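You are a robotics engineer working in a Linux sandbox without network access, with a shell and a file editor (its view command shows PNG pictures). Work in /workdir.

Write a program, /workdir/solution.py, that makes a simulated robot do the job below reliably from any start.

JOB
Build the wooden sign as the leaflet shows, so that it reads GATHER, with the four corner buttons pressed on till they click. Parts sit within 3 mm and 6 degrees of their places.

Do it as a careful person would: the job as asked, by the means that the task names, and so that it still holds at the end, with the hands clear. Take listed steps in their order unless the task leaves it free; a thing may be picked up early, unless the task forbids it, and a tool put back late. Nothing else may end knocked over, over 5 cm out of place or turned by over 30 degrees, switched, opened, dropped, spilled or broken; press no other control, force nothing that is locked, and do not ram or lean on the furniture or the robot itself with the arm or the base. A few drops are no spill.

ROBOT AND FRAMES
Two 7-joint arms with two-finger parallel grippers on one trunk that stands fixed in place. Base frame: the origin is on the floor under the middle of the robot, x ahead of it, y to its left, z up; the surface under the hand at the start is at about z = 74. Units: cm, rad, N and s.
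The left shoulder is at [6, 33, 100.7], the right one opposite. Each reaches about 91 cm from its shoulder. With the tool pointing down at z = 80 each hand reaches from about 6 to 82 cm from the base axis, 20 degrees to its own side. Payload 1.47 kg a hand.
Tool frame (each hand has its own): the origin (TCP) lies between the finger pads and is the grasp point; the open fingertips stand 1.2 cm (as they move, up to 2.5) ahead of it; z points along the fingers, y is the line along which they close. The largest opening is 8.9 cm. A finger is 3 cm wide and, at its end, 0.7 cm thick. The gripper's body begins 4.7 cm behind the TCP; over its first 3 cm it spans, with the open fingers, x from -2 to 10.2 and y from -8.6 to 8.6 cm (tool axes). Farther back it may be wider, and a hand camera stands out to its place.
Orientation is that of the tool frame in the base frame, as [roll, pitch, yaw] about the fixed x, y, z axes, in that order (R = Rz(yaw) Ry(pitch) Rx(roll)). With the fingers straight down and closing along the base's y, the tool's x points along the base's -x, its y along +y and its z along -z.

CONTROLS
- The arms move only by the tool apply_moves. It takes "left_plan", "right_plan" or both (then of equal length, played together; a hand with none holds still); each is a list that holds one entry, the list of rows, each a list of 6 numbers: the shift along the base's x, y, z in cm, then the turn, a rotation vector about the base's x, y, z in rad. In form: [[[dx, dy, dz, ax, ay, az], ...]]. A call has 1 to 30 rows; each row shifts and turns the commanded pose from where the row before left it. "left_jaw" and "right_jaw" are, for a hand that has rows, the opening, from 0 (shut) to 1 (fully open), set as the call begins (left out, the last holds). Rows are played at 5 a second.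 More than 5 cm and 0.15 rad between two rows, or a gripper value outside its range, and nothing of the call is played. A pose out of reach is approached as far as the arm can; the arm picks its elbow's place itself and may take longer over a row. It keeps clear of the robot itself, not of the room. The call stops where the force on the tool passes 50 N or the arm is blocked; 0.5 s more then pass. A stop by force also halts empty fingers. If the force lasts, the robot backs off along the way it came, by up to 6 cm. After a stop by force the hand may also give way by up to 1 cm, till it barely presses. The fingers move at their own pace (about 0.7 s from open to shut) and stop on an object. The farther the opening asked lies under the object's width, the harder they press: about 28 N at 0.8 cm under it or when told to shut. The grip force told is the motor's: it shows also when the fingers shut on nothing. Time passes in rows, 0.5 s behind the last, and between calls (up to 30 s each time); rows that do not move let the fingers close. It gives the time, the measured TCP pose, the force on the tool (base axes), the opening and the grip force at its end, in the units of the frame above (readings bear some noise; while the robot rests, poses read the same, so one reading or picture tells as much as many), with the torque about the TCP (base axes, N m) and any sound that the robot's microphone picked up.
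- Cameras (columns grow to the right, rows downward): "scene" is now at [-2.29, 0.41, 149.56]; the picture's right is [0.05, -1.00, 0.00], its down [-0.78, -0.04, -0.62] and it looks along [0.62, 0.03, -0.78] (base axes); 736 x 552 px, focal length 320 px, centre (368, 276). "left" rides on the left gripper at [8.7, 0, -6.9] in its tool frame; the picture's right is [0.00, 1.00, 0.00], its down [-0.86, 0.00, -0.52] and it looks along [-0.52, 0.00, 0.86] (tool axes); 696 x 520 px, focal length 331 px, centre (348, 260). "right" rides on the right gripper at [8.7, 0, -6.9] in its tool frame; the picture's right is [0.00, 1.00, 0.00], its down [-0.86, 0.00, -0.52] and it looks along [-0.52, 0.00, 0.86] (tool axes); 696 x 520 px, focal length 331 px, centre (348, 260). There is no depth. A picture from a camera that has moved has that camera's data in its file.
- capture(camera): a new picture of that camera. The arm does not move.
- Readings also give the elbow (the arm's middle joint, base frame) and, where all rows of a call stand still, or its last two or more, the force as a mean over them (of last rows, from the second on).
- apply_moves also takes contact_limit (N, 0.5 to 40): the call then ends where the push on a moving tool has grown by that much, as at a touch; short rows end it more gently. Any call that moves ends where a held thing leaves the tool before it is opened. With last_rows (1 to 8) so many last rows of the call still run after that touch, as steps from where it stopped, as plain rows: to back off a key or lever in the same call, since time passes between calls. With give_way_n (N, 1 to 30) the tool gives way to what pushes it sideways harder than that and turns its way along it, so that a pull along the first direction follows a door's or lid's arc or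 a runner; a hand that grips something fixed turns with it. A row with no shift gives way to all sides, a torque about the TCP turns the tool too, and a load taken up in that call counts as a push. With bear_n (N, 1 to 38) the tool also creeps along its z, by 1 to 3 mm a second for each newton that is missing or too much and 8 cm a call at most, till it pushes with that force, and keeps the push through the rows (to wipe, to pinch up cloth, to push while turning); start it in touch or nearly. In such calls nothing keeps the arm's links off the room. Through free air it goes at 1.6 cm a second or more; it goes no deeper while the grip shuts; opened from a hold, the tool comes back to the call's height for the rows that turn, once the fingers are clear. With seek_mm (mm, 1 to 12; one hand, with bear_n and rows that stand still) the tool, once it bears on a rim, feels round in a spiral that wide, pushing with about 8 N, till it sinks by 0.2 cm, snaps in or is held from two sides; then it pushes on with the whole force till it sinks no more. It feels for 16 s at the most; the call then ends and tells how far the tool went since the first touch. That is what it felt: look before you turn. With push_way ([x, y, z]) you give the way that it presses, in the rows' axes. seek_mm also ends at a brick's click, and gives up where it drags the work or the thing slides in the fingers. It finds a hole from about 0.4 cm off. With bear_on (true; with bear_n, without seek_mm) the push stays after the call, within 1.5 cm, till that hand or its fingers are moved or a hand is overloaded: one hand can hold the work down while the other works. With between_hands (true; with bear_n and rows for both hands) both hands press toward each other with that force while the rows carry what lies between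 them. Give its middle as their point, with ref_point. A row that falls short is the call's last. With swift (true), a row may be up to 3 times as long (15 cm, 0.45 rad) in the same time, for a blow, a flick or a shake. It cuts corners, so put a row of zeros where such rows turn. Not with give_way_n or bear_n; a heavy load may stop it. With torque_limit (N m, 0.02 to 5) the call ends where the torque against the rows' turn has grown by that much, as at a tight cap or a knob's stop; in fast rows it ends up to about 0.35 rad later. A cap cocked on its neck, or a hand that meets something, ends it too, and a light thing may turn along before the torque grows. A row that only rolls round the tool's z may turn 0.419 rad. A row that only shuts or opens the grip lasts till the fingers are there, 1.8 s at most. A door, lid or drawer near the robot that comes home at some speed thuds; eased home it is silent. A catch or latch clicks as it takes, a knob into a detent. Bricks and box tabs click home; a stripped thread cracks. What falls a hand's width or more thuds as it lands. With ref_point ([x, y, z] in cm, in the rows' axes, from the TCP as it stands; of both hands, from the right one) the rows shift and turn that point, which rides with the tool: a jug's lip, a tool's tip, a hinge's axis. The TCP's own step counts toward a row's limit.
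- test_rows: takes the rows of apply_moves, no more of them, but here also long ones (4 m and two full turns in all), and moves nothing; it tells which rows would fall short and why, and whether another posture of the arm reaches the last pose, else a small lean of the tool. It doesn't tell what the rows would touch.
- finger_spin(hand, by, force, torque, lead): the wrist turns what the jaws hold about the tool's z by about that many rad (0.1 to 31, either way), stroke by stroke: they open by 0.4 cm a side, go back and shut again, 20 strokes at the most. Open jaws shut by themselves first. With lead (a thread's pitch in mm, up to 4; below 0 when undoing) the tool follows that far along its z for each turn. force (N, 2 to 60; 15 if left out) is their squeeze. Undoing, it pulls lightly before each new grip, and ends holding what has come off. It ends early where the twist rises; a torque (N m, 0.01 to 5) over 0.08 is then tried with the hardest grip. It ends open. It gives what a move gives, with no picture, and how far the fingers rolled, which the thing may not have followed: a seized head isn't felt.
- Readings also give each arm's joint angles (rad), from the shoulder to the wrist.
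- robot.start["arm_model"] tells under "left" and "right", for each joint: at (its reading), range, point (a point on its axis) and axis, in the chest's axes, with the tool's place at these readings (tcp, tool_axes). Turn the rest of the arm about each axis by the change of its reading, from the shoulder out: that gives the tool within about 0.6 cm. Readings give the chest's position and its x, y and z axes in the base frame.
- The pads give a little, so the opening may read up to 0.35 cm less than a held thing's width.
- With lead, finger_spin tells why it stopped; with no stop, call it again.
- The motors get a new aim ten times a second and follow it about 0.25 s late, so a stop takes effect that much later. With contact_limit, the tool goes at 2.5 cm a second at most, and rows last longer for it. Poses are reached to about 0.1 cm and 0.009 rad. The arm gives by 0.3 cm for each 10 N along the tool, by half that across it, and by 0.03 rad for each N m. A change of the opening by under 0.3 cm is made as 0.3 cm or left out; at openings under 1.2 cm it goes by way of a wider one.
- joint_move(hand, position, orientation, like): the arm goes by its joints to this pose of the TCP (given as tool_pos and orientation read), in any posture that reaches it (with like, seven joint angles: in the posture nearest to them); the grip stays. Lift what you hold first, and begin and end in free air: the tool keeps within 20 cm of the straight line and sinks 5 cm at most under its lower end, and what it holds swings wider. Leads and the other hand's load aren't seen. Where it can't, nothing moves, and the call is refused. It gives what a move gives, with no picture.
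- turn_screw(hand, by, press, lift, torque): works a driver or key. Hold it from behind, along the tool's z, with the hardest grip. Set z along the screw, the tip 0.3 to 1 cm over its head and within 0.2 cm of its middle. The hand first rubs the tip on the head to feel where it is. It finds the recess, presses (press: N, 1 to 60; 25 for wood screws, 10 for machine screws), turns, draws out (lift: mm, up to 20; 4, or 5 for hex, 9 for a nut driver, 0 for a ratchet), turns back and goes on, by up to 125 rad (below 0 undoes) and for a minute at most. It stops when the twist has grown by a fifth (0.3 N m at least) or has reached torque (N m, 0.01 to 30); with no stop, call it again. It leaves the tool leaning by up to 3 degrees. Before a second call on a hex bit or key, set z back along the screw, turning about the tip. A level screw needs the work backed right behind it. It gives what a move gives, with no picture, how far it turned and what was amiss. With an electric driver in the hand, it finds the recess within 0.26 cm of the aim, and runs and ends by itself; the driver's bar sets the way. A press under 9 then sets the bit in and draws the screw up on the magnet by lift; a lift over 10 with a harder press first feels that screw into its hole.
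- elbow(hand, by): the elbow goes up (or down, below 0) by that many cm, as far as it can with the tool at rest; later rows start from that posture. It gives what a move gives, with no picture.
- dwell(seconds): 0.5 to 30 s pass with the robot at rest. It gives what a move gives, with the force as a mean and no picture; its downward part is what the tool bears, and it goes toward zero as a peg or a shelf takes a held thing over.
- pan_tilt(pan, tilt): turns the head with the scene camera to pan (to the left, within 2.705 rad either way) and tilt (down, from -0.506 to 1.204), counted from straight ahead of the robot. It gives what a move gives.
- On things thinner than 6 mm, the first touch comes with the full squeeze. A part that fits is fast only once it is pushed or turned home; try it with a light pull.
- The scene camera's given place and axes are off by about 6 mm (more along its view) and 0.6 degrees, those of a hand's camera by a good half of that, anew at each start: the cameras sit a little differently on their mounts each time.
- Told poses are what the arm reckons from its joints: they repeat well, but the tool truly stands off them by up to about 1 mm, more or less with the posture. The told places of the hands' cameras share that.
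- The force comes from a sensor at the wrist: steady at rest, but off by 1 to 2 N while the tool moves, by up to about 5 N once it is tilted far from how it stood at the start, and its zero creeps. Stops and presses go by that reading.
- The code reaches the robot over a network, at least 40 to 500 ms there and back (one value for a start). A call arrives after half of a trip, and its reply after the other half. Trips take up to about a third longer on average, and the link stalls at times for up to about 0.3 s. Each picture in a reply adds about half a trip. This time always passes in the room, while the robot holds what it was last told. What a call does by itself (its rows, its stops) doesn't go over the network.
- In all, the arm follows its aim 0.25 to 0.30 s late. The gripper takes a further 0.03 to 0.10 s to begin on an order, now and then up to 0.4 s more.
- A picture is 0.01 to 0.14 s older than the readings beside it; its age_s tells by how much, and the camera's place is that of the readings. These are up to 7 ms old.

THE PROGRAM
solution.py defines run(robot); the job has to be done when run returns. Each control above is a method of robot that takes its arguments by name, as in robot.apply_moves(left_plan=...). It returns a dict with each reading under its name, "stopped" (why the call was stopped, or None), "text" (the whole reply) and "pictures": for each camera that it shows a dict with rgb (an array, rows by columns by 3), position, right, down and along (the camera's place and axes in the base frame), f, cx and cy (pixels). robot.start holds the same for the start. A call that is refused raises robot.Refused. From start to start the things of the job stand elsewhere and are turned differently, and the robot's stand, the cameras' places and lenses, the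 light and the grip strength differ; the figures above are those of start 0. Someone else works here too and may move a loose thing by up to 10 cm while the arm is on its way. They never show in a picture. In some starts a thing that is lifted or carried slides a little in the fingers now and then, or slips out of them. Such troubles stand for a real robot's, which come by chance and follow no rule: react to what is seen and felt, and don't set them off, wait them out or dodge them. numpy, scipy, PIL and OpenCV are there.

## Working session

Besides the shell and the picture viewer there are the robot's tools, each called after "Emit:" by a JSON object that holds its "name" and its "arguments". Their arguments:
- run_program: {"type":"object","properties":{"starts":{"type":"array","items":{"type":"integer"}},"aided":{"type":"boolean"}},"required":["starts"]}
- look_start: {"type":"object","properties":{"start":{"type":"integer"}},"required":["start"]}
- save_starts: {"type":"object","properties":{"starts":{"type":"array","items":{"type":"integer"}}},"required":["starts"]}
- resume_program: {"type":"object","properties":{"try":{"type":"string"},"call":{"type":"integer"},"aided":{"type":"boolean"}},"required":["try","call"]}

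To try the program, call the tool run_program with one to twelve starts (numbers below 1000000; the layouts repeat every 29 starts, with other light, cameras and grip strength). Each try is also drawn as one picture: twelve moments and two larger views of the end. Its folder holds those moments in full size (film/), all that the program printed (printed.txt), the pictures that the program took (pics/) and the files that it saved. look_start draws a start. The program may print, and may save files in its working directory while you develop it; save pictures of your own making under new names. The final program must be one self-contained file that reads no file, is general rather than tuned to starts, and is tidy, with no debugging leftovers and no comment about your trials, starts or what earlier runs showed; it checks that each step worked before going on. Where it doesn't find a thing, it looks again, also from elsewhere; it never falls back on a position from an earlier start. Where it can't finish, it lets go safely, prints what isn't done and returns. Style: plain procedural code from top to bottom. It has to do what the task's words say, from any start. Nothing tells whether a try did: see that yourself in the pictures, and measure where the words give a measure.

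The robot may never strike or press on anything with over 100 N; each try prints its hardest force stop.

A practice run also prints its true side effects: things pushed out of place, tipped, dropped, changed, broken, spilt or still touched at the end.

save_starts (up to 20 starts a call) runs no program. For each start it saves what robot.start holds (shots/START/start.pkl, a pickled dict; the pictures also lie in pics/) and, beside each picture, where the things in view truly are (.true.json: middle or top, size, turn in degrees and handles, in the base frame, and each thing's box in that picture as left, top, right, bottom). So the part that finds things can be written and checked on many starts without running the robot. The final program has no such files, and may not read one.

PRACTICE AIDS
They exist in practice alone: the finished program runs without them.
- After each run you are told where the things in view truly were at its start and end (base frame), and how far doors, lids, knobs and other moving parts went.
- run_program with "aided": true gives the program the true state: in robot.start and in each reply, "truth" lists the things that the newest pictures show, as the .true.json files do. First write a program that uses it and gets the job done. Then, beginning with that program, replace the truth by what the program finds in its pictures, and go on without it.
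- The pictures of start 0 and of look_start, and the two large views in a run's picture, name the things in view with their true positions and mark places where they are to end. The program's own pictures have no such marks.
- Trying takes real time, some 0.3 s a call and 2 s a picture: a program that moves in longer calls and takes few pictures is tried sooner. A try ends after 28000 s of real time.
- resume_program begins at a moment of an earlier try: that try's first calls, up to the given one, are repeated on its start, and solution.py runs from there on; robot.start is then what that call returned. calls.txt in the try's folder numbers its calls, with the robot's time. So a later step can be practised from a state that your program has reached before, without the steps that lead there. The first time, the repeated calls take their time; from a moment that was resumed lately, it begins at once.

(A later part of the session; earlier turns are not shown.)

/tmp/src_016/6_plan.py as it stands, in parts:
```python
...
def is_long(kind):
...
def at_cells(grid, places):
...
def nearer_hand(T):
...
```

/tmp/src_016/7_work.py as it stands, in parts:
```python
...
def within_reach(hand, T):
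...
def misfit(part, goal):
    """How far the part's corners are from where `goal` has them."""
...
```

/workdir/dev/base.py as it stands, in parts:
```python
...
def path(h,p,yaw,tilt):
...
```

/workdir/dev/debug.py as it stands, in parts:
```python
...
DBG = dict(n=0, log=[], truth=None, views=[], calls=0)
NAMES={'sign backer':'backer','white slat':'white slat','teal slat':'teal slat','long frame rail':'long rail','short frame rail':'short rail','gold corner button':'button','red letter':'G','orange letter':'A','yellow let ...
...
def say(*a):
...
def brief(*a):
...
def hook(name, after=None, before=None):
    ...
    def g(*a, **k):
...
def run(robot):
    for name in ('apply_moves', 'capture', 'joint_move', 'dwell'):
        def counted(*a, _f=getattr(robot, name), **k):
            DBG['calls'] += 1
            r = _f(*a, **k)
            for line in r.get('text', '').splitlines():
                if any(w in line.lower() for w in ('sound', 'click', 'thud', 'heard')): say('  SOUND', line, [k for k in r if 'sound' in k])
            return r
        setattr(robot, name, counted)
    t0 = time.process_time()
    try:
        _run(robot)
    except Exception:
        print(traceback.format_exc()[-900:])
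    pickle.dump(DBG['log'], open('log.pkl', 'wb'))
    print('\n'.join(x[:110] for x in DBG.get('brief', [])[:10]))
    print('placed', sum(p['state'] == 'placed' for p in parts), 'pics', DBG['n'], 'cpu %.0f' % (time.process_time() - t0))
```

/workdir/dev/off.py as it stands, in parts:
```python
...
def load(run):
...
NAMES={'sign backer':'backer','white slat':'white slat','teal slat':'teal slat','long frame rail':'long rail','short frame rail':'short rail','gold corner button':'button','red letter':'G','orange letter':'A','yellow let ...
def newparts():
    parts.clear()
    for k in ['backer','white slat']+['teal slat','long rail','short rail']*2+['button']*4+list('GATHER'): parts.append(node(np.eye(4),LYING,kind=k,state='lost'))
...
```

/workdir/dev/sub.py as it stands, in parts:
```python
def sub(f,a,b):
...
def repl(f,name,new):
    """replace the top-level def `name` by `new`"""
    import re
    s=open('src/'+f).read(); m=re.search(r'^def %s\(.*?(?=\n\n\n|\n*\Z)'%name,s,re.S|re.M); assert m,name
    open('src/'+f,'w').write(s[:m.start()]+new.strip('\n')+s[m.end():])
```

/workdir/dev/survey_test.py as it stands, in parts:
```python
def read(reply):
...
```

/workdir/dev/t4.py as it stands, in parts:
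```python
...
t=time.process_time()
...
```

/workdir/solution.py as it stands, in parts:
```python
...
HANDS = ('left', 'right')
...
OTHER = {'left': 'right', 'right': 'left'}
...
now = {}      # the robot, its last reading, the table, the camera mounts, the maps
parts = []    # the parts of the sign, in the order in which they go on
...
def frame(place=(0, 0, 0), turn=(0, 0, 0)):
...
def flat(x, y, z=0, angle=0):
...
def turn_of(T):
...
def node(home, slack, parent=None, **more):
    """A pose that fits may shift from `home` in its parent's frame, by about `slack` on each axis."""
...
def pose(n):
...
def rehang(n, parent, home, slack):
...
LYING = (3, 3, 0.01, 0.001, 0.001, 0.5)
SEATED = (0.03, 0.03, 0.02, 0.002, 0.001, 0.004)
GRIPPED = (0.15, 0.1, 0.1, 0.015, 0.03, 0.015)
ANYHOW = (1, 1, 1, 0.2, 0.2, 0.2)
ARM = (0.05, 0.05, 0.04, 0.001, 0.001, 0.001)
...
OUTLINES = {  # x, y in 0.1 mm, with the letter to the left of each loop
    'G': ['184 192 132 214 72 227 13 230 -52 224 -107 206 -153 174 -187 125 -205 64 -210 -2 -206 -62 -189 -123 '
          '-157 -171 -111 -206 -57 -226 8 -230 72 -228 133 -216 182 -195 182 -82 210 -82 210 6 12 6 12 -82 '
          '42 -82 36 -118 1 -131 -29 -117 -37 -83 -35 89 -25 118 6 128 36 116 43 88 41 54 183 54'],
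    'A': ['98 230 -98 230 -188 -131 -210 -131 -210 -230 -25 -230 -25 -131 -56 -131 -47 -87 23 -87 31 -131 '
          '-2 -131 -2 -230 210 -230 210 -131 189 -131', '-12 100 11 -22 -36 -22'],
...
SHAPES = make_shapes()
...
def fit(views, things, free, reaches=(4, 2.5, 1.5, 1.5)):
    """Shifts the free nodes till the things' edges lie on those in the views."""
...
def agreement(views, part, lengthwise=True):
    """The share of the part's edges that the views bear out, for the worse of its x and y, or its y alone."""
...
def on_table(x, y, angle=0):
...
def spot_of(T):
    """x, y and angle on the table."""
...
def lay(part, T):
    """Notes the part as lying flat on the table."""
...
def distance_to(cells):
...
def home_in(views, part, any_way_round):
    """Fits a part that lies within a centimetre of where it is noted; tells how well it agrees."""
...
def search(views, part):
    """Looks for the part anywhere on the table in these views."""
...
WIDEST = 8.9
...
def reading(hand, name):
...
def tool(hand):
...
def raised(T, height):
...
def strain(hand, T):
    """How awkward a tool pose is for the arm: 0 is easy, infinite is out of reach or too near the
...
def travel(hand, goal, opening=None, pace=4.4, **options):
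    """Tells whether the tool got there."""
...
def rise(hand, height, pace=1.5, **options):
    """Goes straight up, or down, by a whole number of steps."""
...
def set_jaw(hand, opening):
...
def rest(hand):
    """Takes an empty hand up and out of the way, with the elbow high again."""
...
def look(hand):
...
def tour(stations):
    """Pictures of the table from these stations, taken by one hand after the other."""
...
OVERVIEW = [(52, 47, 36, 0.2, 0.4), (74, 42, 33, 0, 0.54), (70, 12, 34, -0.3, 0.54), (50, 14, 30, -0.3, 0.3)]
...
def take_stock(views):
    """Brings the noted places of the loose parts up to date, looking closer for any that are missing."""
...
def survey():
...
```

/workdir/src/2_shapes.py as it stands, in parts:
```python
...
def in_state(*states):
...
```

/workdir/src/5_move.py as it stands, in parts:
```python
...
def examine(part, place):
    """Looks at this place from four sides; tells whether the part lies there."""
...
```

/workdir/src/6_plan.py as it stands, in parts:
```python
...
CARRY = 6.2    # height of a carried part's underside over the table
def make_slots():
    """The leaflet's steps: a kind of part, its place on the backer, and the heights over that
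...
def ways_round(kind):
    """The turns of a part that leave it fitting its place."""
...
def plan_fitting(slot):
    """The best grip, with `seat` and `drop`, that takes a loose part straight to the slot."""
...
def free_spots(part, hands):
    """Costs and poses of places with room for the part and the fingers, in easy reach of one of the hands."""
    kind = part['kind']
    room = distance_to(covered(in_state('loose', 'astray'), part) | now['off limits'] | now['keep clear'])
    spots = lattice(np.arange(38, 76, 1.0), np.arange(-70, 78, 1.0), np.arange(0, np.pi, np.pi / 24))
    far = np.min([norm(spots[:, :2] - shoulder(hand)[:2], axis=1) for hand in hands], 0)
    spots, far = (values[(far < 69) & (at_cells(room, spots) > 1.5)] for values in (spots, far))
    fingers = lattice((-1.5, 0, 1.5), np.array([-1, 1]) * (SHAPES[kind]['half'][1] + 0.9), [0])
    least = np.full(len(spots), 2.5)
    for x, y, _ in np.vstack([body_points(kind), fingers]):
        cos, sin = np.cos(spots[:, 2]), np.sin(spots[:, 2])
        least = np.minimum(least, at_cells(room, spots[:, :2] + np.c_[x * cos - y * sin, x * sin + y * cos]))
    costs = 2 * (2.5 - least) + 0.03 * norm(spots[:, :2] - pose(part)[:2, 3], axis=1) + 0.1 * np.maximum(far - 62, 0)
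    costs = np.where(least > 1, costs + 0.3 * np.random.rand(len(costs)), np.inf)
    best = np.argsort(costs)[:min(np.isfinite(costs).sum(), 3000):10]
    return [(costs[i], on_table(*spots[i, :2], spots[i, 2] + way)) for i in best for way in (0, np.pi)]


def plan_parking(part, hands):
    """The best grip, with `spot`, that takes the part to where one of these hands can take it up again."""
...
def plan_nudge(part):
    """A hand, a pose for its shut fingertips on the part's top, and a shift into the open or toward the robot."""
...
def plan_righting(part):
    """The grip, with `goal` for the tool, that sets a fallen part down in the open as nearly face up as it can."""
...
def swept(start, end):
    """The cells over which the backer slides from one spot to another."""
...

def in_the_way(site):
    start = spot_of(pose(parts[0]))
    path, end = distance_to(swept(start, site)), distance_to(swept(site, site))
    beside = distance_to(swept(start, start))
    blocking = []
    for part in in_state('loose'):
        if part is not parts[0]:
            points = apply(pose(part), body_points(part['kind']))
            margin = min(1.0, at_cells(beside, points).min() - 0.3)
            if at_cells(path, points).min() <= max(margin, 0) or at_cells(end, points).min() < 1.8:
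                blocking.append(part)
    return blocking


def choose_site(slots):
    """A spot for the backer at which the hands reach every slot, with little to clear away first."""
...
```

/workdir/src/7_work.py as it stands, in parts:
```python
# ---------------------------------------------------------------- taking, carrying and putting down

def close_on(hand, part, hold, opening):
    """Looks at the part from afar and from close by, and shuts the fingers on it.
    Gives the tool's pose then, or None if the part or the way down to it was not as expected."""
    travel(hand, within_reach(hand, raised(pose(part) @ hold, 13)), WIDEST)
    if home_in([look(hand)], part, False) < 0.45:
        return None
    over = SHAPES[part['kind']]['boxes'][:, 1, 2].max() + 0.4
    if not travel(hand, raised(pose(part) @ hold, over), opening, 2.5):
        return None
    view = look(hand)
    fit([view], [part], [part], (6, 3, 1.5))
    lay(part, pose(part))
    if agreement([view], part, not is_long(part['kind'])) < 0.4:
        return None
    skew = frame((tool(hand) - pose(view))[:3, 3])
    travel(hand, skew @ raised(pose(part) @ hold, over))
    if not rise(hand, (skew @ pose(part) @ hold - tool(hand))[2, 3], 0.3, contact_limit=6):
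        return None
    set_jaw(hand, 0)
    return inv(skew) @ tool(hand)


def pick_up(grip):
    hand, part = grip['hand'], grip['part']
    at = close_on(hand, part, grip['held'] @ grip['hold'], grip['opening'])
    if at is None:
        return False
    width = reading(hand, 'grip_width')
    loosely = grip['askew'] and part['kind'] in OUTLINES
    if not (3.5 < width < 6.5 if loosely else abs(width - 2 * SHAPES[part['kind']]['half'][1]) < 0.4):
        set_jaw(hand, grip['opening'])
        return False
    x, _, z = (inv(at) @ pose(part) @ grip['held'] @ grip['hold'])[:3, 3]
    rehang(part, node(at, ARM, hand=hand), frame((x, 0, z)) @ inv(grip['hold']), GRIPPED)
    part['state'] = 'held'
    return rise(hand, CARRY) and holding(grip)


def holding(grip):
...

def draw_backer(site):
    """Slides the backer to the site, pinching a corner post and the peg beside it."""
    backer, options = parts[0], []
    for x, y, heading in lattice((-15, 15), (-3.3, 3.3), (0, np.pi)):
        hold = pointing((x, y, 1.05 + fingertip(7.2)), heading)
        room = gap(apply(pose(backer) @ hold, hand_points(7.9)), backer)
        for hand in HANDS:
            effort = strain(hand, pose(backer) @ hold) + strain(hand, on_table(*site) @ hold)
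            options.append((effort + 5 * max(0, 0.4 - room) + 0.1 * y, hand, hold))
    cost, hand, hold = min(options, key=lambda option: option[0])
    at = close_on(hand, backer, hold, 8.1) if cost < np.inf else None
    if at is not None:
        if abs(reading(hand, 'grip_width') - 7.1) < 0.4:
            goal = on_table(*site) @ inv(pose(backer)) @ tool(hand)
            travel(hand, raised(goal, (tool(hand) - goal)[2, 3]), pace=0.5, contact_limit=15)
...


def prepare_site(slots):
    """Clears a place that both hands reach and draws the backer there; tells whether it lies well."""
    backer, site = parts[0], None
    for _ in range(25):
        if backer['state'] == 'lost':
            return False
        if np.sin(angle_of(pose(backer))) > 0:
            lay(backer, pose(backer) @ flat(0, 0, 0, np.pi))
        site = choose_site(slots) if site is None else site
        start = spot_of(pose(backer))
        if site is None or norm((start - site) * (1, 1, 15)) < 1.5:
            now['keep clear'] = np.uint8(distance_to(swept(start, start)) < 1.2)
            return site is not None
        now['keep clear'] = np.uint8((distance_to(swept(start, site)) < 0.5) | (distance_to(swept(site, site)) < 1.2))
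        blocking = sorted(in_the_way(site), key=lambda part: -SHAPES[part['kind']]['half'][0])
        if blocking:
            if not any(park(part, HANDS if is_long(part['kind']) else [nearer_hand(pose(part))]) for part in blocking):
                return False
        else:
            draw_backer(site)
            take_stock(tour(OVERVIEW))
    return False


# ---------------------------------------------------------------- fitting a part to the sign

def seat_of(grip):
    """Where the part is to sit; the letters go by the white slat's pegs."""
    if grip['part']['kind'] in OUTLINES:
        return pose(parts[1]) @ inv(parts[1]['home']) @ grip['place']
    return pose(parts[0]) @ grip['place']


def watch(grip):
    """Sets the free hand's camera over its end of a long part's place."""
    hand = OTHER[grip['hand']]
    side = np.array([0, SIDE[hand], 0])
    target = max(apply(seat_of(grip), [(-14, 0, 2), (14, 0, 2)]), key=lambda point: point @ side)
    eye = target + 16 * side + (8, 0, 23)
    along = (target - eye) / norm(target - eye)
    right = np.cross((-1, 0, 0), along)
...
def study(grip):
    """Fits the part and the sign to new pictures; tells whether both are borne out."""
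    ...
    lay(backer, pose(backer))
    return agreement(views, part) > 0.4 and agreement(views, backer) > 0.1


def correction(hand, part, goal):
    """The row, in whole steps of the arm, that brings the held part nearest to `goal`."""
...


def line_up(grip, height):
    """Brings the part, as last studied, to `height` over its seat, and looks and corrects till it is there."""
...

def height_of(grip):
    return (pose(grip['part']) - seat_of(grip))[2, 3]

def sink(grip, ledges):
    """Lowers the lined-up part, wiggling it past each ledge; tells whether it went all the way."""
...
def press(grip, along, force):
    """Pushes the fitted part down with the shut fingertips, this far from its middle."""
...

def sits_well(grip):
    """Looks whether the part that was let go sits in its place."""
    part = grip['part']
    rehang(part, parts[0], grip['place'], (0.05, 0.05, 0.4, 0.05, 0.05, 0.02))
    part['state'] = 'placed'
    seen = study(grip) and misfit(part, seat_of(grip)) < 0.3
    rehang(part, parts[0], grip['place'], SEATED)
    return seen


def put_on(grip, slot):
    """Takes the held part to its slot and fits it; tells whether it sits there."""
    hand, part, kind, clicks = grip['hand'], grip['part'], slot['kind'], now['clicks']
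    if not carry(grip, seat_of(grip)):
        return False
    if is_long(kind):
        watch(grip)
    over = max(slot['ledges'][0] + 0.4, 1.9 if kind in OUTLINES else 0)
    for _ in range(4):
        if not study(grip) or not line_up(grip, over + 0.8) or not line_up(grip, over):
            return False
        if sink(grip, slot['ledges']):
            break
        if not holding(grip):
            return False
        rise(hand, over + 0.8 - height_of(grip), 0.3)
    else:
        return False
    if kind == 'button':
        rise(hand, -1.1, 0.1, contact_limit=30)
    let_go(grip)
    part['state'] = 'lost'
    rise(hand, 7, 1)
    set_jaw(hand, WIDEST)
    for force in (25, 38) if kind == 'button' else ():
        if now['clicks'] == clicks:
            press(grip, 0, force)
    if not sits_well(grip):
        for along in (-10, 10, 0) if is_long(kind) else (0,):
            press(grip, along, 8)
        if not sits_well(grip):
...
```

```bash
cd /workdir; cat > /tmp/e3.py <<'E'
exec(open('dev/sub.py').read())
import re
sub('6_plan.py',"""    costs = np.where(least > 1, costs + 0.3 * np.random.rand(len(costs)), np.inf)
    best = np.argsort(costs)[:min(np.isfinite(costs).sum(), 3000):10]
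    return [(costs[i], on_table(*spots[i, :2], spots[i, 2] + way)) for i in best for way in (0, np.pi)]
""","""    spots, costs = spots[least > 1], (costs + 0.3 * np.random.rand(len(costs)))[least > 1]
    picks = np.argsort(costs)[np.unique(np.linspace(0, 1, 400, endpoint=False) ** 3 * len(costs) // 1).astype(int)[:len(costs)]]
    return [(costs[i], on_table(*spots[i, :2], spots[i, 2] + way)) for i in picks for way in (0, np.pi)]
""")
old=open('src/7_work.py').read()
def get(name): return re.search(r'^def %s\(.*?\n\n\n'%name,old,re.S|re.M).group(0)
new='''# ---------------------------------------------------------------- taking, carrying and putting down

def close_on(hand, part, hold, opening):
    """Looks at the part from afar and from close by, and shuts the fingers on it.
    Gives the tool's pose then, or None if the part or the way down to it was not as expected."""
    travel(hand, within_reach(hand, raised(pose(part) @ hold, 13)), WIDEST)
    if home_in([look(hand)], part, False) < 0.4:
        return None
    over = SHAPES[part['kind']]['boxes'][:, 1, 2].max() + 0.4
    if not travel(hand, raised(pose(part) @ hold, over), opening, 2.5):
        return None
    view = look(hand)
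    fit([view], [part], [part], (6, 3, 1.5))
    lay(part, pose(part))
    if agreement([view], part, not is_long(part['kind'])) < 0.4:
        return None
    skew = frame((tool(hand) - pose(view))[:3, 3])
    travel(hand, skew @ raised(pose(part) @ hold, over))
    if not rise(hand, (skew @ pose(part) @ hold - tool(hand))[2, 3], 0.3, contact_limit=TOUCH):
        return None
    set_jaw(hand, 0)
    return inv(skew) @ tool(hand)


def holding(grip):
    return reading(grip['hand'], 'grip_width') > 0.6


def pick_up(grip):
    hand, part = grip['hand'], grip['part']
    at = close_on(hand, part, grip['held'] @ grip['hold'], grip['opening'])
    if at is None:
        return False
    squarely = abs(reading(hand, 'grip_width') - 2 * SHAPES[part['kind']]['half'][1]) < 0.3
    if not (holding(grip) and (squarely or grip['askew'])):
        set_jaw(hand, grip['opening'])
        return False
    x, _, z = (inv(at) @ pose(part) @ grip['held'] @ grip['hold'])[:3, 3]
    rehang(part, node(at, ARM, hand=hand), frame((x, 0, z)) @ inv(grip['hold']), GRIPPED)
    part['state'] = 'held'
    return rise(hand, CARRY) and holding(grip)


def carry(grip, end):
    """Carries the part till the tool is at `end`, turning it only near the robot's middle."""
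    hand, start = grip['hand'], tool(grip['hand'])
    far = 56 + 15 * np.arccos(-start[2, 2].clip(-1, 1))
    wide = 25 if is_long(grip['part']['kind']) else 45
    for T, sideways in ((start, 99), (start, wide), (end, wide), (end, 99)):
        stop = T.copy()
        stop[:2, 3] = min(T[0, 3], far), np.clip(T[1, 3], -sideways, sideways)
        if norm(stop - tool(hand)) > 1 or norm(turn_of(stop @ inv(tool(hand)))) > 0.1:
            travel(hand, stop, pace=3.5)
        if not holding(grip):
            return False
    return travel(hand, end, pace=3.5) and holding(grip)


def carry_over(grip, goal):
    """Brings the part over `goal`, at the height for carrying."""
    return carry(grip, raised(goal, pose(now['table'])[2, 3] + CARRY - goal[2, 3]) @ inv(grip['part']['home']))


def let_go(grip):
    set_jaw(grip['hand'], reading(grip['hand'], 'grip_width') + 0.8)


def put_down(grip, spot):
    """Sets the held part on the table; tells whether it lies there."""
    hand, part = grip['hand'], grip['part']
    if not carry_over(grip, spot):
        return False
    if rise(hand, 0.6 - CARRY, 0.4, contact_limit=TOUCH):
        rise(hand, -0.7, 0.1, contact_limit=TOUCH / 2)
    height = (tool(hand) @ part['home'] - spot)[2, 3]
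    if height > 0.8:
        rise(hand, CARRY - height)
        return False
    let_go(grip)
    lay(part, spot)
    rise(hand, 12, 3)
    set_jaw(hand, WIDEST)
    return home_in([look(hand)], part, grip['askew']) > 0.5


# ---------------------------------------------------------------- fitting a part to the sign

'''+get('seat_of')+get('watch')+get('study').replace('agreement(views, backer) > 0.1','agreement(views, backer) > 0.4')+get('correction')+get('line_up')+get('height_of')+get('sink')+get('press')+'''def sits_well(grip):
    """Looks whether the part that was let go sits in its place."""
    part = grip['part']
    rehang(part, parts[0], grip['place'], (0.05, 0.05, 0.4, 0.05, 0.05, 0.02))
    part['state'] = 'placed'
    seen = study(grip) and misfit(part, seat_of(grip)) < 0.3
    rehang(part, parts[0], grip['place'], SEATED)
    if not seen:
        part['state'] = 'lost'
    return seen


def see_home(grip):
    """With the hand over the part that was let go: presses it home if need be; tells whether it sits well."""
    kind = grip['part']['kind']
    if kind == 'button':
        for force in (25, 38):
            if now['clicks'] == grip['clicks']:
                press(grip, 0, force)
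        grip['part']['clicked'] = now['clicks'] > grip['clicks']
    if sits_well(grip):
        return True
    for along in (-10, 10, 0) if is_long(kind) else (0,):
        press(grip, along, 8)
    return sits_well(grip)


def put_on(grip, slot):
    """Takes the held part to its slot and fits it; tells whether it sits there."""
    hand, kind = grip['hand'], slot['kind']
    if not carry_over(grip, seat_of(grip)):
        return False
    if is_long(kind):
        watch(grip)
    over = max(slot['ledges'][0] + 0.4, 1.9 if kind in OUTLINES else 0)
    for _ in range(4):
        if not study(grip) or not line_up(grip, over + 0.8) or not line_up(grip, over):
            return False
        if sink(grip, slot['ledges']):
            break
        if not holding(grip):
            return False
        rise(hand, over + 0.8 - height_of(grip), 0.3)
    else:
        return False
    if kind == 'button':
        rise(hand, -1.1, 0.1, contact_limit=30)
    let_go(grip)
    rise(hand, 7, 1)
    set_jaw(hand, WIDEST)
    return see_home(grip)


# ---------------------------------------------------------------- setting things right

def free_hand(grip):
    """Sets down what the hand still holds; a part that has left it is noted as lost below it."""
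    hand, part = grip['hand'], grip['part']
    for _ in range(3):
        if part['state'] == 'held' and holding(grip):
            rise(hand, max(pose(now['table'])[2, 3] + CARRY - (tool(hand) @ part['home'])[2, 3], 0), 0.3)
            spots = [spot for _, spot in free_spots(part, [hand]) if strain(hand, spot @ inv(part['home'])) < 1]
            if spots:
                put_down(grip, spots[0])
    if part['state'] == 'held':
        if holding(grip):
            rise(hand, -CARRY, 0.3, contact_limit=TOUCH)
            let_go(grip)
        lay(part, tool(hand) @ part['home'])
        part['state'] = 'lost'


def set_right(part):
    """Takes up a part that is astray and sets it down again, turned toward face up."""
    grip = plan_righting(part)
    part['failures'] += 1
    if grip is None:
        nudge(part)
        return
    hand, before = grip['hand'], frame(2.5 * grip['up']) @ grip['at']
    if (travel(hand, raised(before, 8), grip['opening']) and travel(hand, before, pace=1.5, contact_limit=TOUCH)
            and travel(hand, grip['at'], pace=0.3, contact_limit=TOUCH)):
        set_jaw(hand, 0)
        held = inv(tool(hand)) @ pose(part)
        if holding(grip) and rise(hand, 8, 0.8):
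            carry(grip, raised(grip['goal'], 8))
            if holding(grip):
                rise(hand, pose(now['table'])[2, 3] - grip['goal'][2, 3] + grip['goal'][2, 3] - tool(hand)[2, 3] + (grip['goal'] - pose(now['table']))[2, 3], 0.4, contact_limit=TOUCH)
        rehang(part, None, tool(hand) @ held, ANYHOW)
        set_jaw(hand, grip['opening'])
        travel(hand, tool(hand) @ flat(0, 0, -4), pace=0.7, contact_limit=TOUCH)
    rest(hand)
    part['state'] = 'lost'
    if not examine(part, pose(part)[:2, 3]):
        take_stock(tour(OVERVIEW), part)


def nudge(part):
    """Slides a part that no grip can take a little way, with the shut fingertips on its top."""
    plan = plan_nudge(part)
    if plan is not None:
        hand, at, shift = plan
        if travel(hand, raised(at, 8), 0) and travel(hand, raised(at, 0.6), pace=1, contact_limit=TOUCH):
            rise(hand, -0.8, 0.1, contact_limit=TOUCH)
            travel(hand, frame(shift) @ tool(hand), pace=0.3, contact_limit=2 * TOUCH)
            rehang(part, None, frame((*(tool(hand) - at)[:2, 3], 0)) @ pose(part), ANYHOW)
        rest(hand)
    part['state'] = 'lost'
    take_stock(tour(OVERVIEW), part)


def on_its_pins(grip):
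    """Whether a part that fell lies over its seat."""
    part, seat = grip['part'], seat_of(grip)
    seats = [raised(seat, (pose(part) - seat)[2, 3]) @ flat(0, 0, 0, way) for way in ways_round(part['kind'])]
    return part['state'] == 'astray' and pose(part)[2, 2] > 0.95 and min(misfit(part, T) for T in seats) < 0.3


def tidy_up(grip):
    """After a mishap: frees the hand, looks the table over again and lays flat what has fallen."""
    hand, part = grip['hand'], grip['part']
    part['failures'] += 1
    free_hand(grip)
    for each in HANDS:
        rest(each)
    take_stock(tour(OVERVIEW), part)
    if 'place' in grip and on_its_pins(grip):
        if is_long(part['kind']):
            watch(grip)
        travel(hand, raised(seat_of(grip) @ grip['hold'], 7), WIDEST)
        if not see_home(grip):
            take_stock(tour(OVERVIEW), part)
    for _ in range(10):
        for stray in in_state('astray')[:1]:
            set_right(stray)


def park(part, hands):
    """Moves a loose part to a free place where one of these hands can take it, or else makes room round it."""
    grip = plan_parking(part, hands)
    if grip is None:
        nudge(part)
    elif pick_up(grip) and put_down(grip, grip['spot']):
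        rest(grip['hand'])
    else:
        tidy_up(grip)


# ---------------------------------------------------------------- bringing the backer within reach

'''+get('draw_backer')+'''def prepare_site(slots):
    """Clears a place that both hands reach and draws the backer there; tells whether it lies well."""
    backer, site = parts[0], None
    for _ in range(30):
        if backer['state'] == 'loose' and site is None:
            site = choose_site(slots)
        if backer['state'] != 'loose' or site is None:
            return False
        start = spot_of(pose(backer))
        arrived = norm((start - site) * (1, 1, 15)) < 1.5
        if arrived:
            site = start
        now['keep clear'] = np.uint8((distance_to(swept(start, site)) < 0.5) | (distance_to(swept(site, site)) < 1.2))
        blocking = in_the_way(site, 0.8 if arrived else 1.8)
        if blocking:
            part = min(blocking, key=lambda part: (plan_parking(part, HANDS) is None, -SHAPES[part['kind']]['half'][0]))
            park(part, HANDS if is_long(part['kind']) else [nearer_hand(pose(part))])
        elif arrived:
            return True
        else:
            draw_backer(site)
            take_stock(tour(OVERVIEW))
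    return False


# ---------------------------------------------------------------- the job

def fill(slot):
    """Puts a part of the right kind in this slot; tells whether it did."""
    for _ in range(12):
        loose = [part for part in in_state('loose') if part['kind'] == slot['kind']]
        if not loose or parts[0]['state'] != 'loose':
            return False
        grip = plan_fitting(slot)
        if grip is None:
            park(min(loose, key=lambda part: part['failures']), [nearer_hand(pose(parts[0]) @ slot['place'])])
            continue
        grip['clicks'] = now['clicks']
        if not (pick_up(grip) and put_on(grip, slot)):
            tidy_up(grip)
        if grip['part']['state'] == 'placed':
            rest(grip['hand'])
            if is_long(slot['kind']):
                rest(OTHER[grip['hand']])
            return True
    return False


def run(robot):
    now.clear()
    now.update(robot=robot, reading=robot.start, wall=55, clicks=0, table=node(flat(0, 0, 74), (1e-4, 1e-4, 1, 0.001, 0.001, 1e-6)))
    slots = make_slots()
    parts[:] = [node(np.eye(4), LYING, kind=kind, state='lost', failures=0)
                for kind in ['backer'] + [slot['kind'] for slot in slots]]
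    for hand in HANDS:
        rest(hand)
    survey()
    if not prepare_site(slots):
        print('The backer could not be brought within reach.')
        return
    for slot in slots:
        if not fill(slot):
            print('Not done:', slot['kind'])
            return
'''
new=new.replace("rise(hand, pose(now['table'])[2, 3] - grip['goal'][2, 3] + grip['goal'][2, 3] - tool(hand)[2, 3] + (grip['goal'] - pose(now['table']))[2, 3], 0.4, contact_limit=TOUCH)","rise(hand, (grip['goal'] - tool(hand))[2, 3], 0.4, contact_limit=TOUCH)")
open('src/7_work.py','w').write(new)
sub('6_plan.py','def in_the_way(site):','def in_the_way(site, room=1.8):')
sub('6_plan.py',"at_cells(end, points).min() < 1.8","at_cells(end, points).min() < room")
E
python /tmp/e3.py; cat >> dev/debug.py <<'E'

def truth_of(kind, near):
    c = [t for t in now['reading'].get('truth', []) if NAMES.get(t['name']) == kind] if isinstance(now['reading'].get('truth'), list) else []
    return c
def a_anyhow(r, views, part, place):
    T = pose(part); m = T @ SHAPES[part['kind']]['middle']
    DBG.setdefault('exams', []).append(dict(ids=[v['id'] for v in views], part=[i for i, p in enumerate(parts) if p is part][0], place=place, T=T, truth=DBG.get('truth'), ok=r))
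    say('  EXAMINED', part['kind'], part['state'], 'v', [v['id'] for v in views], 'mid', m[:3, 3], 'up', T[:3, 2], 'agree %.2f' % agreement(views, part), [(t['centre'], t['tilt']) for t in DBG.get('truth') or [] if NAMES.get(t['name']) == part['kind'] and norm(np.array(t['centre'][:2]) - place) < 15])
hook('fit_anyhow', a_anyhow)
def a_right(g, part):
    if g is None: return brief('  NO RIGHTING PLAN', part['kind'])
    P = g['goal'] @ inv(g['at']) @ pose(part)
    say('RIGHTING', part['kind'], g['hand'], 'at', g['at'][:3, 3], 'z', g['at'][:3, 2], 'goal', g['goal'][:3, 3], 'z', g['goal'][:3, 2], 'tip %.0f -> %.0f' % (np.degrees(np.arccos(pose(part)[2, 2].clip(-1, 1))), np.degrees(np.arccos(P[2, 2].clip(-1, 1)))), 'cost %.1f' % g['cost'])
hook('plan_righting', a_right)
hook('plan_nudge', lambda r, p: brief('NUDGE', p['kind'], spot_of(pose(p)), r and (r[0], r[1][:3, 3], r[1][:3, 2], r[2])))
hook('set_jaw', lambda r, h, o: say('  jaw', h, o, reading(h, 'grip_width')) if o == 0 else None)
import os
if os.path.exists('/workdir/dev/inject.py'): exec(open('/workdir/dev/inject.py').read())
E
python - <<'E'
s=open('/workdir/dev/debug.py').read()
s=s.replace("            for line in r.get('text'","            if 'truth' in r and _f.__name__ != 'x' and r.get('pictures'): DBG['truth'] = r['truth']\n            for line in r.get('text'")
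s=s.replace("pickle.dump(DBG['log'], open('log.pkl', 'wb'))","pickle.dump(DBG['log'], open('log.pkl', 'wb')); pickle.dump((DBG.get('exams'), now.get('off limits'), now.get('top')), open('exams.pkl', 'wb'))")
s=s.replace(" and _f.__name__ != 'x'","")
s=s.replace("""def truth_of(kind, near):
    c = [t for t in now['reading'].get('truth', []) if NAMES.get(t['name']) == kind] if isinstance(now['reading'].get('truth'), list) else []
    return c
""","")
open('/workdir/dev/debug.py','w').write(s)
E
cat > dev/inject.py <<'E'
# drops parts on purpose, to exercise the recovery
INJ = dict(rng=np.random.RandomState(), done=set(), n=0)
_carry_over = carry_over
def carry_over(grip, goal):
    part, rng, hand = grip['part'], INJ['rng'], grip['hand']
    chance = {'white slat': .3, 'teal slat': .3, 'long rail': .35, 'short rail': .35, 'button': .3}.get(part['kind'], .3)
    if 'place' not in grip or id(part) in INJ['done'] or INJ['n'] >= 5 or rng.rand() > chance:
        INJ['done'].add(id(part)) if 'place' in grip else None
        return _carry_over(grip, goal)
    INJ['done'].add(id(part)); INJ['n'] += 1
    small = SHAPES[part['kind']]['half'][0] < 3
    if rng.rand() < .5:
        mode = 'sign'
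        _carry_over(grip, flat(*rng.uniform(-3, 3, 2)) @ goal @ flat(0, 0, 0, rng.uniform(-.5, .5)))
    else:
        mode = 'tumble'
        spots = [s for _, s in free_spots(part, [hand]) if strain(hand, s @ grip['hold']) < .1 and 50 < s[0, 3] < 62]
        if spots: _carry_over(grip, spots[0])
        if 'slat' not in part['kind']:
            travel(hand, raised(tool(hand), 1) @ frame(turn=(0, -rng.uniform(.7, 1.2), 0) if small else (rng.choice([-1, 1]) * rng.uniform(.6, 1.1), 0, 0)))
    brief('INJECT', part['kind'], mode)
    set_jaw(hand, WIDEST); set_jaw(hand, 0)
    return False
E
sh dev/mk.sh; python -c "
import json;d=json.load(open('shots/3/pics/000_left.true.json'));print(d.keys(),d['things'][0])"; python -m pyflakes solution.py 2>/dev/null | head; sed -i 's/newparts():/newparts():\n    now["keep clear"]=0/; s/state=.lost.))/state="lost",failures=0))/' dev/off.py; timeout 300 python dev/t4.py 016_start0
```

```text
1719 solution.py
dict_keys(['time_s', 'things']) {'name': 'sign backer', 'centre': [67.2, 10.5, 76.2], 'size': [32.0, 15.0, 4.4], 'yaw': 70.0, 'tilt': 0, 'foot_top_z': [74.0, 78.4], 'box': [173, 266, 435, 426]}
16
map 0.9 239 MB
cal 9.6 319 MB
('backer', np.float64(0.8763695002460741)) 0.1 319 MB
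('white slat', np.float64(0.9316238411036625)) 0.1 319 MB
('teal slat', np.float64(0.9493377721404408)) 0.1 319 MB
('teal slat', np.float64(0.9839266961828214)) 0.1 319 MB
('long rail', np.float64(0.8129603597346501)) 0.1 319 MB
('long rail', np.float64(0.7638215480722031)) 0.1 319 MB
('short rail', np.float64(0.9296181456924032)) 0.1 319 MB
('short rail', np.float64(0.859492676470038)) 0.1 319 MB
('G', True) 1.1 319 MB
('A', True) 1.2 319 MB
('T', True) 1.1 319 MB
('H', True) 1.3 319 MB
('E', True) 1.4 319 MB
('R', True) 1.1 319 MB
('button', True) 0.5 319 MB
('button', True) 0.5 319 MB
('button', True) 0.5 319 MB
('button', True) 0.5 319 MB
['button [ 73.4 -46.8] d19.99 a0', 'button [ 57.5 -45. ] d26.35 a0']
```

Emit:
{"name": "run_program", "arguments": {"starts": [1,2,3,4,5,6], "aided": true}}

```text
start 1: the program ran to its end; ended at 2588 s after 1277 calls; force stops 0; side effects: none; picture: runs/017_start1/film.png
truly, at the start (base frame, cm): sign backer middle [68.5, 1.2, 76.2], turned 115.0 degrees; teal slat middle [59.8, 23.6, 74.5], turned 0.0 degrees; long frame rail middle [45.4, 1.6, 74.8], turned -96.0 degrees; short frame rail middle [61.8, -21.0, 74.8], turned -83.0 degrees; teal slat middle [58.3, 44.4, 74.5], turned 8.0 degrees; long frame rail middle [51.8, 0.4, 74.8], turned -88.0 degrees; short frame rail middle [77.9, -26.3, 74.8], turned -129.0 degrees; red letter middle [54.2, -29.3, 74.8], turned -84.0 degrees; orange letter middle [49.3, -21.2, 74.8], turned -92.0 degrees; yellow letter middle [61.2, -39.3, 74.8], turned -84.0 degrees; green letter middle [46.3, -38.5, 74.8], turned -7.0 degrees; blue letter middle [47.4, -29.1, 74.8], turned -29.0 degrees; purple letter middle [64.9, -48.3, 74.8], turned 40.0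 degrees; white slat middle [64.6, 33.1, 74.8], turned 4.0 degrees; gold corner button middle [60.5, -25.6, 74.8], turned -10.0 degrees; gold corner button middle [83.9, -41.4, 74.8], turned -115.0 degrees
truly, at the end (base frame, cm): sign backer middle [49.1, -0.1, 76.2], turned 90.0 degrees; teal slat middle [44.0, 0.0, 75.4], turned -90.0 degrees; long frame rail middle [42.5, -0.1, 76.7], turned -90.0 degrees; short frame rail middle [49.1, 14.9, 76.7], turned -90.0 degrees; teal slat middle [54.1, 0.0, 75.4], turned 90.0 degrees; long frame rail middle [55.6, -0.1, 76.7], turned -90.0 degrees; short frame rail middle [49.0, -15.0, 76.7], turned -90.0 degrees; red letter middle [49.1, 11.5, 76.7], turned -90.0 degrees; orange letter middle [49.0, 6.9, 76.7], turned -90.0 degrees; yellow letter middle [49.1, 2.3, 76.7], turned -91.0 degrees; green letter middle [49.0, -2.3, 76.7], turned -90.0 degrees; blue letter middle [49.1, -6.9, 76.7], turned -90.0 degrees; purple letter middle [49.1, -11.5, 76.7], turned -90.0 degrees; white slat middle [49.1, 0.0, 75.7], turned -90.0 degrees; gold corner button middle [42.6, 14.9, 78.4], turned -7.0 degrees; gold corner button middle [55.5, -15.1, 78.4], turned 178.0 degrees
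INJECT white slat tumble
  put_on white slat False
TIDY white slat held
INJECT teal slat sign
  put_on teal slat False
TIDY teal slat held
PICK FAILED long rail 3.23 [-0.147, 0.602, -0.215, 1.756, 0.168, 0.799, -0.307]
TIDY long rail loose
INJECT short rail tumble
  put_on short rail False
placed 17 pics 379 cpu 243

start 2: the program ran to its end; ended at 2751 s after 1294 calls; force stops 0; side effects: wj sign button1 on the floor; picture: runs/017_start2/film.png
truly, at the start (base frame, cm): sign backer middle [67.6, -4.2, 76.2], turned -91.0 degrees; teal slat middle [63.8, 20.2, 74.5], turned 3.0 degrees; long frame rail middle [47.5, -1.9, 74.8], turned -89.0 degrees; short frame rail middle [69.7, -24.3, 74.8], turned -95.0 degrees; teal slat middle [57.0, 40.9, 74.5], turned -7.0 degrees; long frame rail middle [53.7, -2.5, 74.8], turned -86.0 degrees; short frame rail middle [83.6, -39.1, 74.8], turned 64.0 degrees; red letter middle [52.8, -55.1, 74.8], turned 34.0 degrees; orange letter middle [44.2, -24.7, 74.8], turned 153.0 degrees; yellow letter middle [60.1, -37.4, 74.8], turned -88.0 degrees; green letter middle [69.6, -35.0, 74.8], turned -176.0 degrees; blue letter middle [54.7, -25.4, 74.8], turned 2.0 degrees; purple letter middle [52.0, -31.9, 74.8], turned -78.0 degrees; white slat middle [60.2, 27.9, 74.8], turned 0.0 degrees; gold corner button middle [54.8, -41.3, 74.8], turned 83.0 degrees; gold corner button middle [49.1, -42.9, 74.8], turned -120.0 degrees
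truly, at the end (base frame, cm): sign backer middle [59.1, -2.1, 76.2], turned -90.0 degrees; teal slat middle [54.0, -2.1, 75.4], turned -90.0 degrees; long frame rail middle [65.6, -2.2, 76.7], turned 90.0 degrees; short frame rail middle [59.2, 12.9, 76.7], turned -90.0 degrees; teal slat middle [64.1, -2.2, 75.4], turned 90.0 degrees; long frame rail middle [52.5, -2.1, 76.7], turned -90.0 degrees; short frame rail middle [59.0, -17.1, 76.7], turned 90.0 degrees; red letter middle [52.8, -55.1, 74.8], turned 34.0 degrees; orange letter middle [44.2, -24.7, 74.8], turned 153.0 degrees; yellow letter middle [60.0, -37.2, 74.8], turned -87.0 degrees; green letter middle [69.6, -34.9, 74.8], turned -174.0 degrees; blue letter middle [54.7, -25.4, 74.8], turned 2.0 degrees; purple letter middle [52.0, -31.9, 74.8], turned -78.0 degrees; white slat middle [59.1, -2.1, 75.7], turned -90.0 degrees; gold corner button middle [65.6, 12.8, 78.4], turned -82.0 degrees; gold corner button middle [52.5, -17.1, 78.4], turned -166.0 degrees
Not done: button
INJECT white slat sign
  put_on white slat False
TIDY white slat held
PICK FAILED white slat 6.17 [0.058, 0.372, -0.056, 2.122, 0.042, 0.651, -0.143]
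TIDY white slat loose
INJECT teal slat sign
  put_on teal slat False
TIDY teal slat held
INJECT long rail tumble
  put_on long rail False
placed 10 pics 422 cpu 425

start 3: the program ran to its end; ended at 2345 s after 1267 calls; force stops 0; side effects: none; picture: runs/017_start3/film.png
truly, at the start (base frame, cm): sign backer middle [67.2, 10.5, 76.2], turned 70.0 degrees; teal slat middle [57.0, 34.9, 74.5], turned -2.0 degrees; long frame rail middle [45.2, 13.2, 74.8], turned -87.0 degrees; short frame rail middle [73.6, -11.3, 74.8], turned -81.0 degrees; teal slat middle [66.0, 59.5, 74.5], turned -10.0 degrees; long frame rail middle [51.3, 10.9, 74.8], turned -89.0 degrees; short frame rail middle [59.9, -17.9, 74.8], turned 90.0 degrees; red letter middle [78.8, -25.2, 74.8], turned 23.0 degrees; orange letter middle [43.6, -8.0, 74.8], turned 71.0 degrees; yellow letter middle [75.7, -33.8, 74.8], turned 99.0 degrees; green letter middle [52.6, -32.7, 74.8], turned -66.0 degrees; blue letter middle [54.2, -11.5, 74.8], turned -81.0 degrees; purple letter middle [63.4, -26.7, 74.8], turned 19.0 degrees; white slat middle [65.0, 43.8, 74.8], turned -6.0 degrees; gold corner button middle [47.6, -15.2, 74.8], turned -144.0 degrees; gold corner button middle [55.9, -23.2, 74.8], turned 17.0 degrees
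truly, at the end (base frame, cm): sign backer middle [59.1, -4.3, 76.2], turned 90.0 degrees; teal slat middle [54.1, -4.3, 75.4], turned 90.0 degrees; long frame rail middle [52.5, -4.3, 76.7], turned 90.0 degrees; short frame rail middle [59.1, 10.7, 76.7], turned -90.0 degrees; teal slat middle [64.1, -4.4, 75.4], turned 90.0 degrees; long frame rail middle [65.6, -4.3, 76.7], turned -90.0 degrees; short frame rail middle [59.1, -19.3, 76.7], turned -90.0 degrees; red letter middle [59.1, 7.1, 76.7], turned -90.0 degrees; orange letter middle [59.1, 2.5, 76.7], turned -89.0 degrees; yellow letter middle [59.1, -2.0, 76.7], turned -90.0 degrees; green letter middle [59.1, -6.6, 76.7], turned -90.0 degrees; blue letter middle [59.1, -11.3, 76.7], turned -90.0 degrees; purple letter middle [59.1, -15.8, 76.7], turned -90.0 degrees; white slat middle [59.1, -4.3, 75.7], turned -90.0 degrees; gold corner button middle [65.6, 10.7, 78.4], turned 172.0 degrees; gold corner button middle [65.5, -19.3, 78.4], turned -172.0 degrees
PICK FAILED white slat 6.2 [-0.065, 0.653, -0.14, 1.67, 0.117, 0.827, -0.353]
TIDY white slat loose
INJECT teal slat sign
  put_on teal slat False
TIDY teal slat held
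  NO RIGHTING PLAN teal slat
NUDGE teal slat [68.339 -4.653 -2.002] ('left', array([68.967, -5.071, 78.687]), array([ 0.02 , -0.362, -0.932
  NO RIGHTING PLAN teal slat
NUDGE teal slat [66.523 -1.874 -1.814] ('left', array([67.252, -2.314, 78.654]), array([-0.101, -0.383, -0.918
INJECT teal slat tumble
placed 17 pics 363 cpu 248

start 4: the program ran to its end; ended at 1782 s after 875 calls; force stops 0; side effects: wj sign long1 on the floor; picture: runs/017_start4/film.png
truly, at the start (base frame, cm): sign backer middle [65.0, 17.4, 76.2], turned -100.0 degrees; teal slat middle [59.2, 39.4, 74.5], turned 3.0 degrees; long frame rail middle [45.8, 16.7, 74.8], turned 81.0 degrees; short frame rail middle [66.5, -5.3, 74.8], turned -89.0 degrees; teal slat middle [60.4, 65.4, 74.5], turned 164.0 degrees; long frame rail middle [51.7, 16.0, 74.8], turned -90.0 degrees; short frame rail middle [71.1, -11.1, 74.8], turned -91.0 degrees; red letter middle [83.5, -30.0, 74.8], turned -18.0 degrees; orange letter middle [44.0, -21.9, 74.8], turned -97.0 degrees; yellow letter middle [53.0, -25.8, 74.8], turned -178.0 degrees; green letter middle [58.5, -13.0, 74.8], turned 55.0 degrees; blue letter middle [67.8, -15.9, 74.8], turned 89.0 degrees; purple letter middle [51.1, -4.6, 74.8], turned 9.0 degrees; white slat middle [66.3, 48.9, 74.8], turned 8.0 degrees; gold corner button middle [86.1, -20.6, 74.8], turned -72.0 degrees; gold corner button middle [73.5, -20.4, 74.8], turned 0.0 degrees
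truly, at the end (base frame, cm): sign backer middle [48.8, 1.8, 76.2], turned -91.0 degrees; teal slat middle [53.8, 1.8, 75.4], turned 89.0 degrees; long frame rail middle [55.3, 1.8, 76.7], turned 89.0 degrees; short frame rail middle [63.9, -24.0, 74.8], turned -67.0 degrees; teal slat middle [43.8, 1.9, 75.4], turned -91.0 degrees; long frame rail middle [51.6, -67.3, 0.8], turned 61.0 degrees; short frame rail middle [71.1, -11.1, 74.8], turned -91.0 degrees; red letter middle [83.5, -30.0, 74.8], turned -18.0 degrees; orange letter middle [44.0, -21.9, 74.8], turned -97.0 degrees; yellow letter middle [53.0, -25.8, 74.8], turned -178.0 degrees; green letter middle [61.0, -18.0, 74.8], turned -7.0 degrees; blue letter middle [67.8, -15.9, 74.8], turned 89.0 degrees; purple letter middle [45.1, -29.0, 74.8], turned -37.0 degrees; white slat middle [48.8, 1.8, 75.7], turned -91.0 degrees; gold corner button middle [86.1, -20.6, 74.8], turned -72.0 degrees; gold corner button middle [73.5, -20.4, 74.8], turned 0.0 degrees
Not done: long rail
INJECT white slat sign
  put_on white slat False
TIDY white slat held
INJECT teal slat sign
  put_on teal slat False
TIDY teal slat held
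INJECT long rail tumble
  put_on long rail False
TIDY long rail held
placed 4 pics 263 cpu 311

start 5: the program ran to its end; ended at 3919 s after 2138 calls; force stops 0; side effects: none; picture: runs/017_start5/film.png
truly, at the start (base frame, cm): sign backer middle [66.2, -1.4, 76.2], turned -92.0 degrees; teal slat middle [60.2, 24.5, 74.5], turned 0.0 degrees; long frame rail middle [43.8, 4.4, 74.8], turned -92.0 degrees; short frame rail middle [65.5, -21.3, 74.8], turned -89.0 degrees; teal slat middle [70.5, 48.2, 74.5], turned 169.0 degrees; long frame rail middle [52.9, 4.1, 74.8], turned 80.0 degrees; short frame rail middle [55.1, -49.1, 74.8], turned -4.0 degrees; red letter middle [54.5, -28.0, 74.8], turned 35.0 degrees; orange letter middle [67.7, -31.1, 74.8], turned -124.0 degrees; yellow letter middle [65.1, -45.9, 74.8], turned -82.0 degrees; green letter middle [47.6, -42.9, 74.8], turned -40.0 degrees; blue letter middle [78.4, -19.3, 74.8], turned -6.0 degrees; purple letter middle [88.4, -31.3, 74.8], turned -108.0 degrees; white slat middle [60.9, 32.0, 74.8], turned 0.0 degrees; gold corner button middle [82.4, -31.4, 74.8], turned 141.0 degrees; gold corner button middle [45.8, -26.5, 74.8], turned 146.0 degrees
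truly, at the end (base frame, cm): sign backer middle [55.5, -1.9, 76.2], turned -89.0 degrees; teal slat middle [60.5, -1.8, 75.4], turned 91.0 degrees; long frame rail middle [62.0, -1.8, 76.7], turned 91.0 degrees; short frame rail middle [55.7, -16.9, 76.7], turned -89.0 degrees; teal slat middle [50.5, -2.0, 75.4], turned -89.0 degrees; long frame rail middle [48.9, -2.0, 76.7], turned -89.0 degrees; short frame rail middle [55.2, 13.1, 76.7], turned -89.0 degrees; red letter middle [55.3, 9.6, 76.7], turned -89.0 degrees; orange letter middle [55.4, 5.0, 76.7], turned -89.0 degrees; yellow letter middle [55.5, 0.5, 76.7], turned -89.0 degrees; green letter middle [58.0, -24.1, 74.8], turned -98.0 degrees; blue letter middle [78.4, -19.3, 74.8], turned -6.0 degrees; purple letter middle [88.4, -31.3, 74.8], turned -108.0 degrees; white slat middle [55.5, -1.9, 75.7], turned -89.0 degrees; gold corner button middle [62.2, -16.8, 78.4], turned 94.0 degrees; gold corner button middle [49.2, -17.0, 78.4], turned 132.0 degrees
Not done: H
INJECT teal slat tumble
  put_on teal slat False
TIDY teal slat held
PICK FAILED long rail 3.19 [-0.005, 0.489, -0.133, 1.934, 0.098, 0.723, -0.195]
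TIDY long rail loose
  SINK FAILED short rail
INJECT button tumble
  put_on button False
TIDY button held
INJECT G sign
placed 14 pics 689 cpu 365

start 6: the program ran to its end; ended at 1840 s after 899 calls; force stops 0; side effects: none; picture: runs/017_start6/film.png
truly, at the start (base frame, cm): sign backer middle [66.3, 7.3, 76.2], turned -80.0 degrees; teal slat middle [58.5, 28.8, 74.5], turned 1.0 degrees; long frame rail middle [44.4, 6.9, 74.8], turned -95.0 degrees; short frame rail middle [88.0, -26.0, 74.8], turned 172.0 degrees; teal slat middle [69.0, 50.4, 74.5], turned -4.0 degrees; long frame rail middle [50.4, 6.3, 74.8], turned -86.0 degrees; short frame rail middle [71.1, -15.1, 74.8], turned -79.0 degrees; red letter middle [49.9, -17.3, 74.8], turned 133.0 degrees; orange letter middle [45.1, -45.4, 74.8], turned -166.0 degrees; yellow letter middle [77.6, -28.2, 74.8], turned 99.0 degrees; green letter middle [56.7, -44.3, 74.8], turned 62.0 degrees; blue letter middle [44.2, -26.0, 74.8], turned 108.0 degrees; purple letter middle [62.6, -31.0, 74.8], turned -11.0 degrees; white slat middle [64.8, 37.1, 74.8], turned 177.0 degrees; gold corner button middle [70.7, -38.2, 74.8], turned -1.0 degrees; gold corner button middle [53.7, -30.8, 74.8], turned 97.0 degrees
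truly, at the end (base frame, cm): sign backer middle [49.5, 4.1, 76.2], turned -89.0 degrees; teal slat middle [54.5, 4.2, 75.4], turned 91.0 degrees; long frame rail middle [56.0, 4.3, 76.7], turned -89.0 degrees; short frame rail middle [49.9, -10.8, 76.7], turned 91.0 degrees; teal slat middle [44.5, 4.0, 75.4], turned -89.0 degrees; long frame rail middle [42.9, 4.0, 76.7], turned -89.0 degrees; short frame rail middle [49.2, 19.2, 76.7], turned -89.0 degrees; red letter middle [49.2, 15.6, 76.7], turned -89.0 degrees; orange letter middle [49.4, 11.1, 76.7], turned -88.0 degrees; yellow letter middle [49.5, 6.4, 76.7], turned -89.0 degrees; green letter middle [49.6, 1.8, 76.7], turned -89.0 degrees; blue letter middle [49.7, -2.8, 76.7], turned -88.0 degrees; purple letter middle [49.8, -7.4, 76.7], turned -89.0 degrees; white slat middle [49.5, 4.2, 75.7], turned -89.0 degrees; gold corner button middle [55.6, 19.3, 78.4], turned 55.0 degrees; gold corner button middle [42.6, 19.0, 78.4], turned 92.0 degrees
INJECT button tumble
  put_on button False
TIDY button held
INJECT R tumble
  put_on R False
TIDY R held
placed 17 pics 244 cpu 108
```

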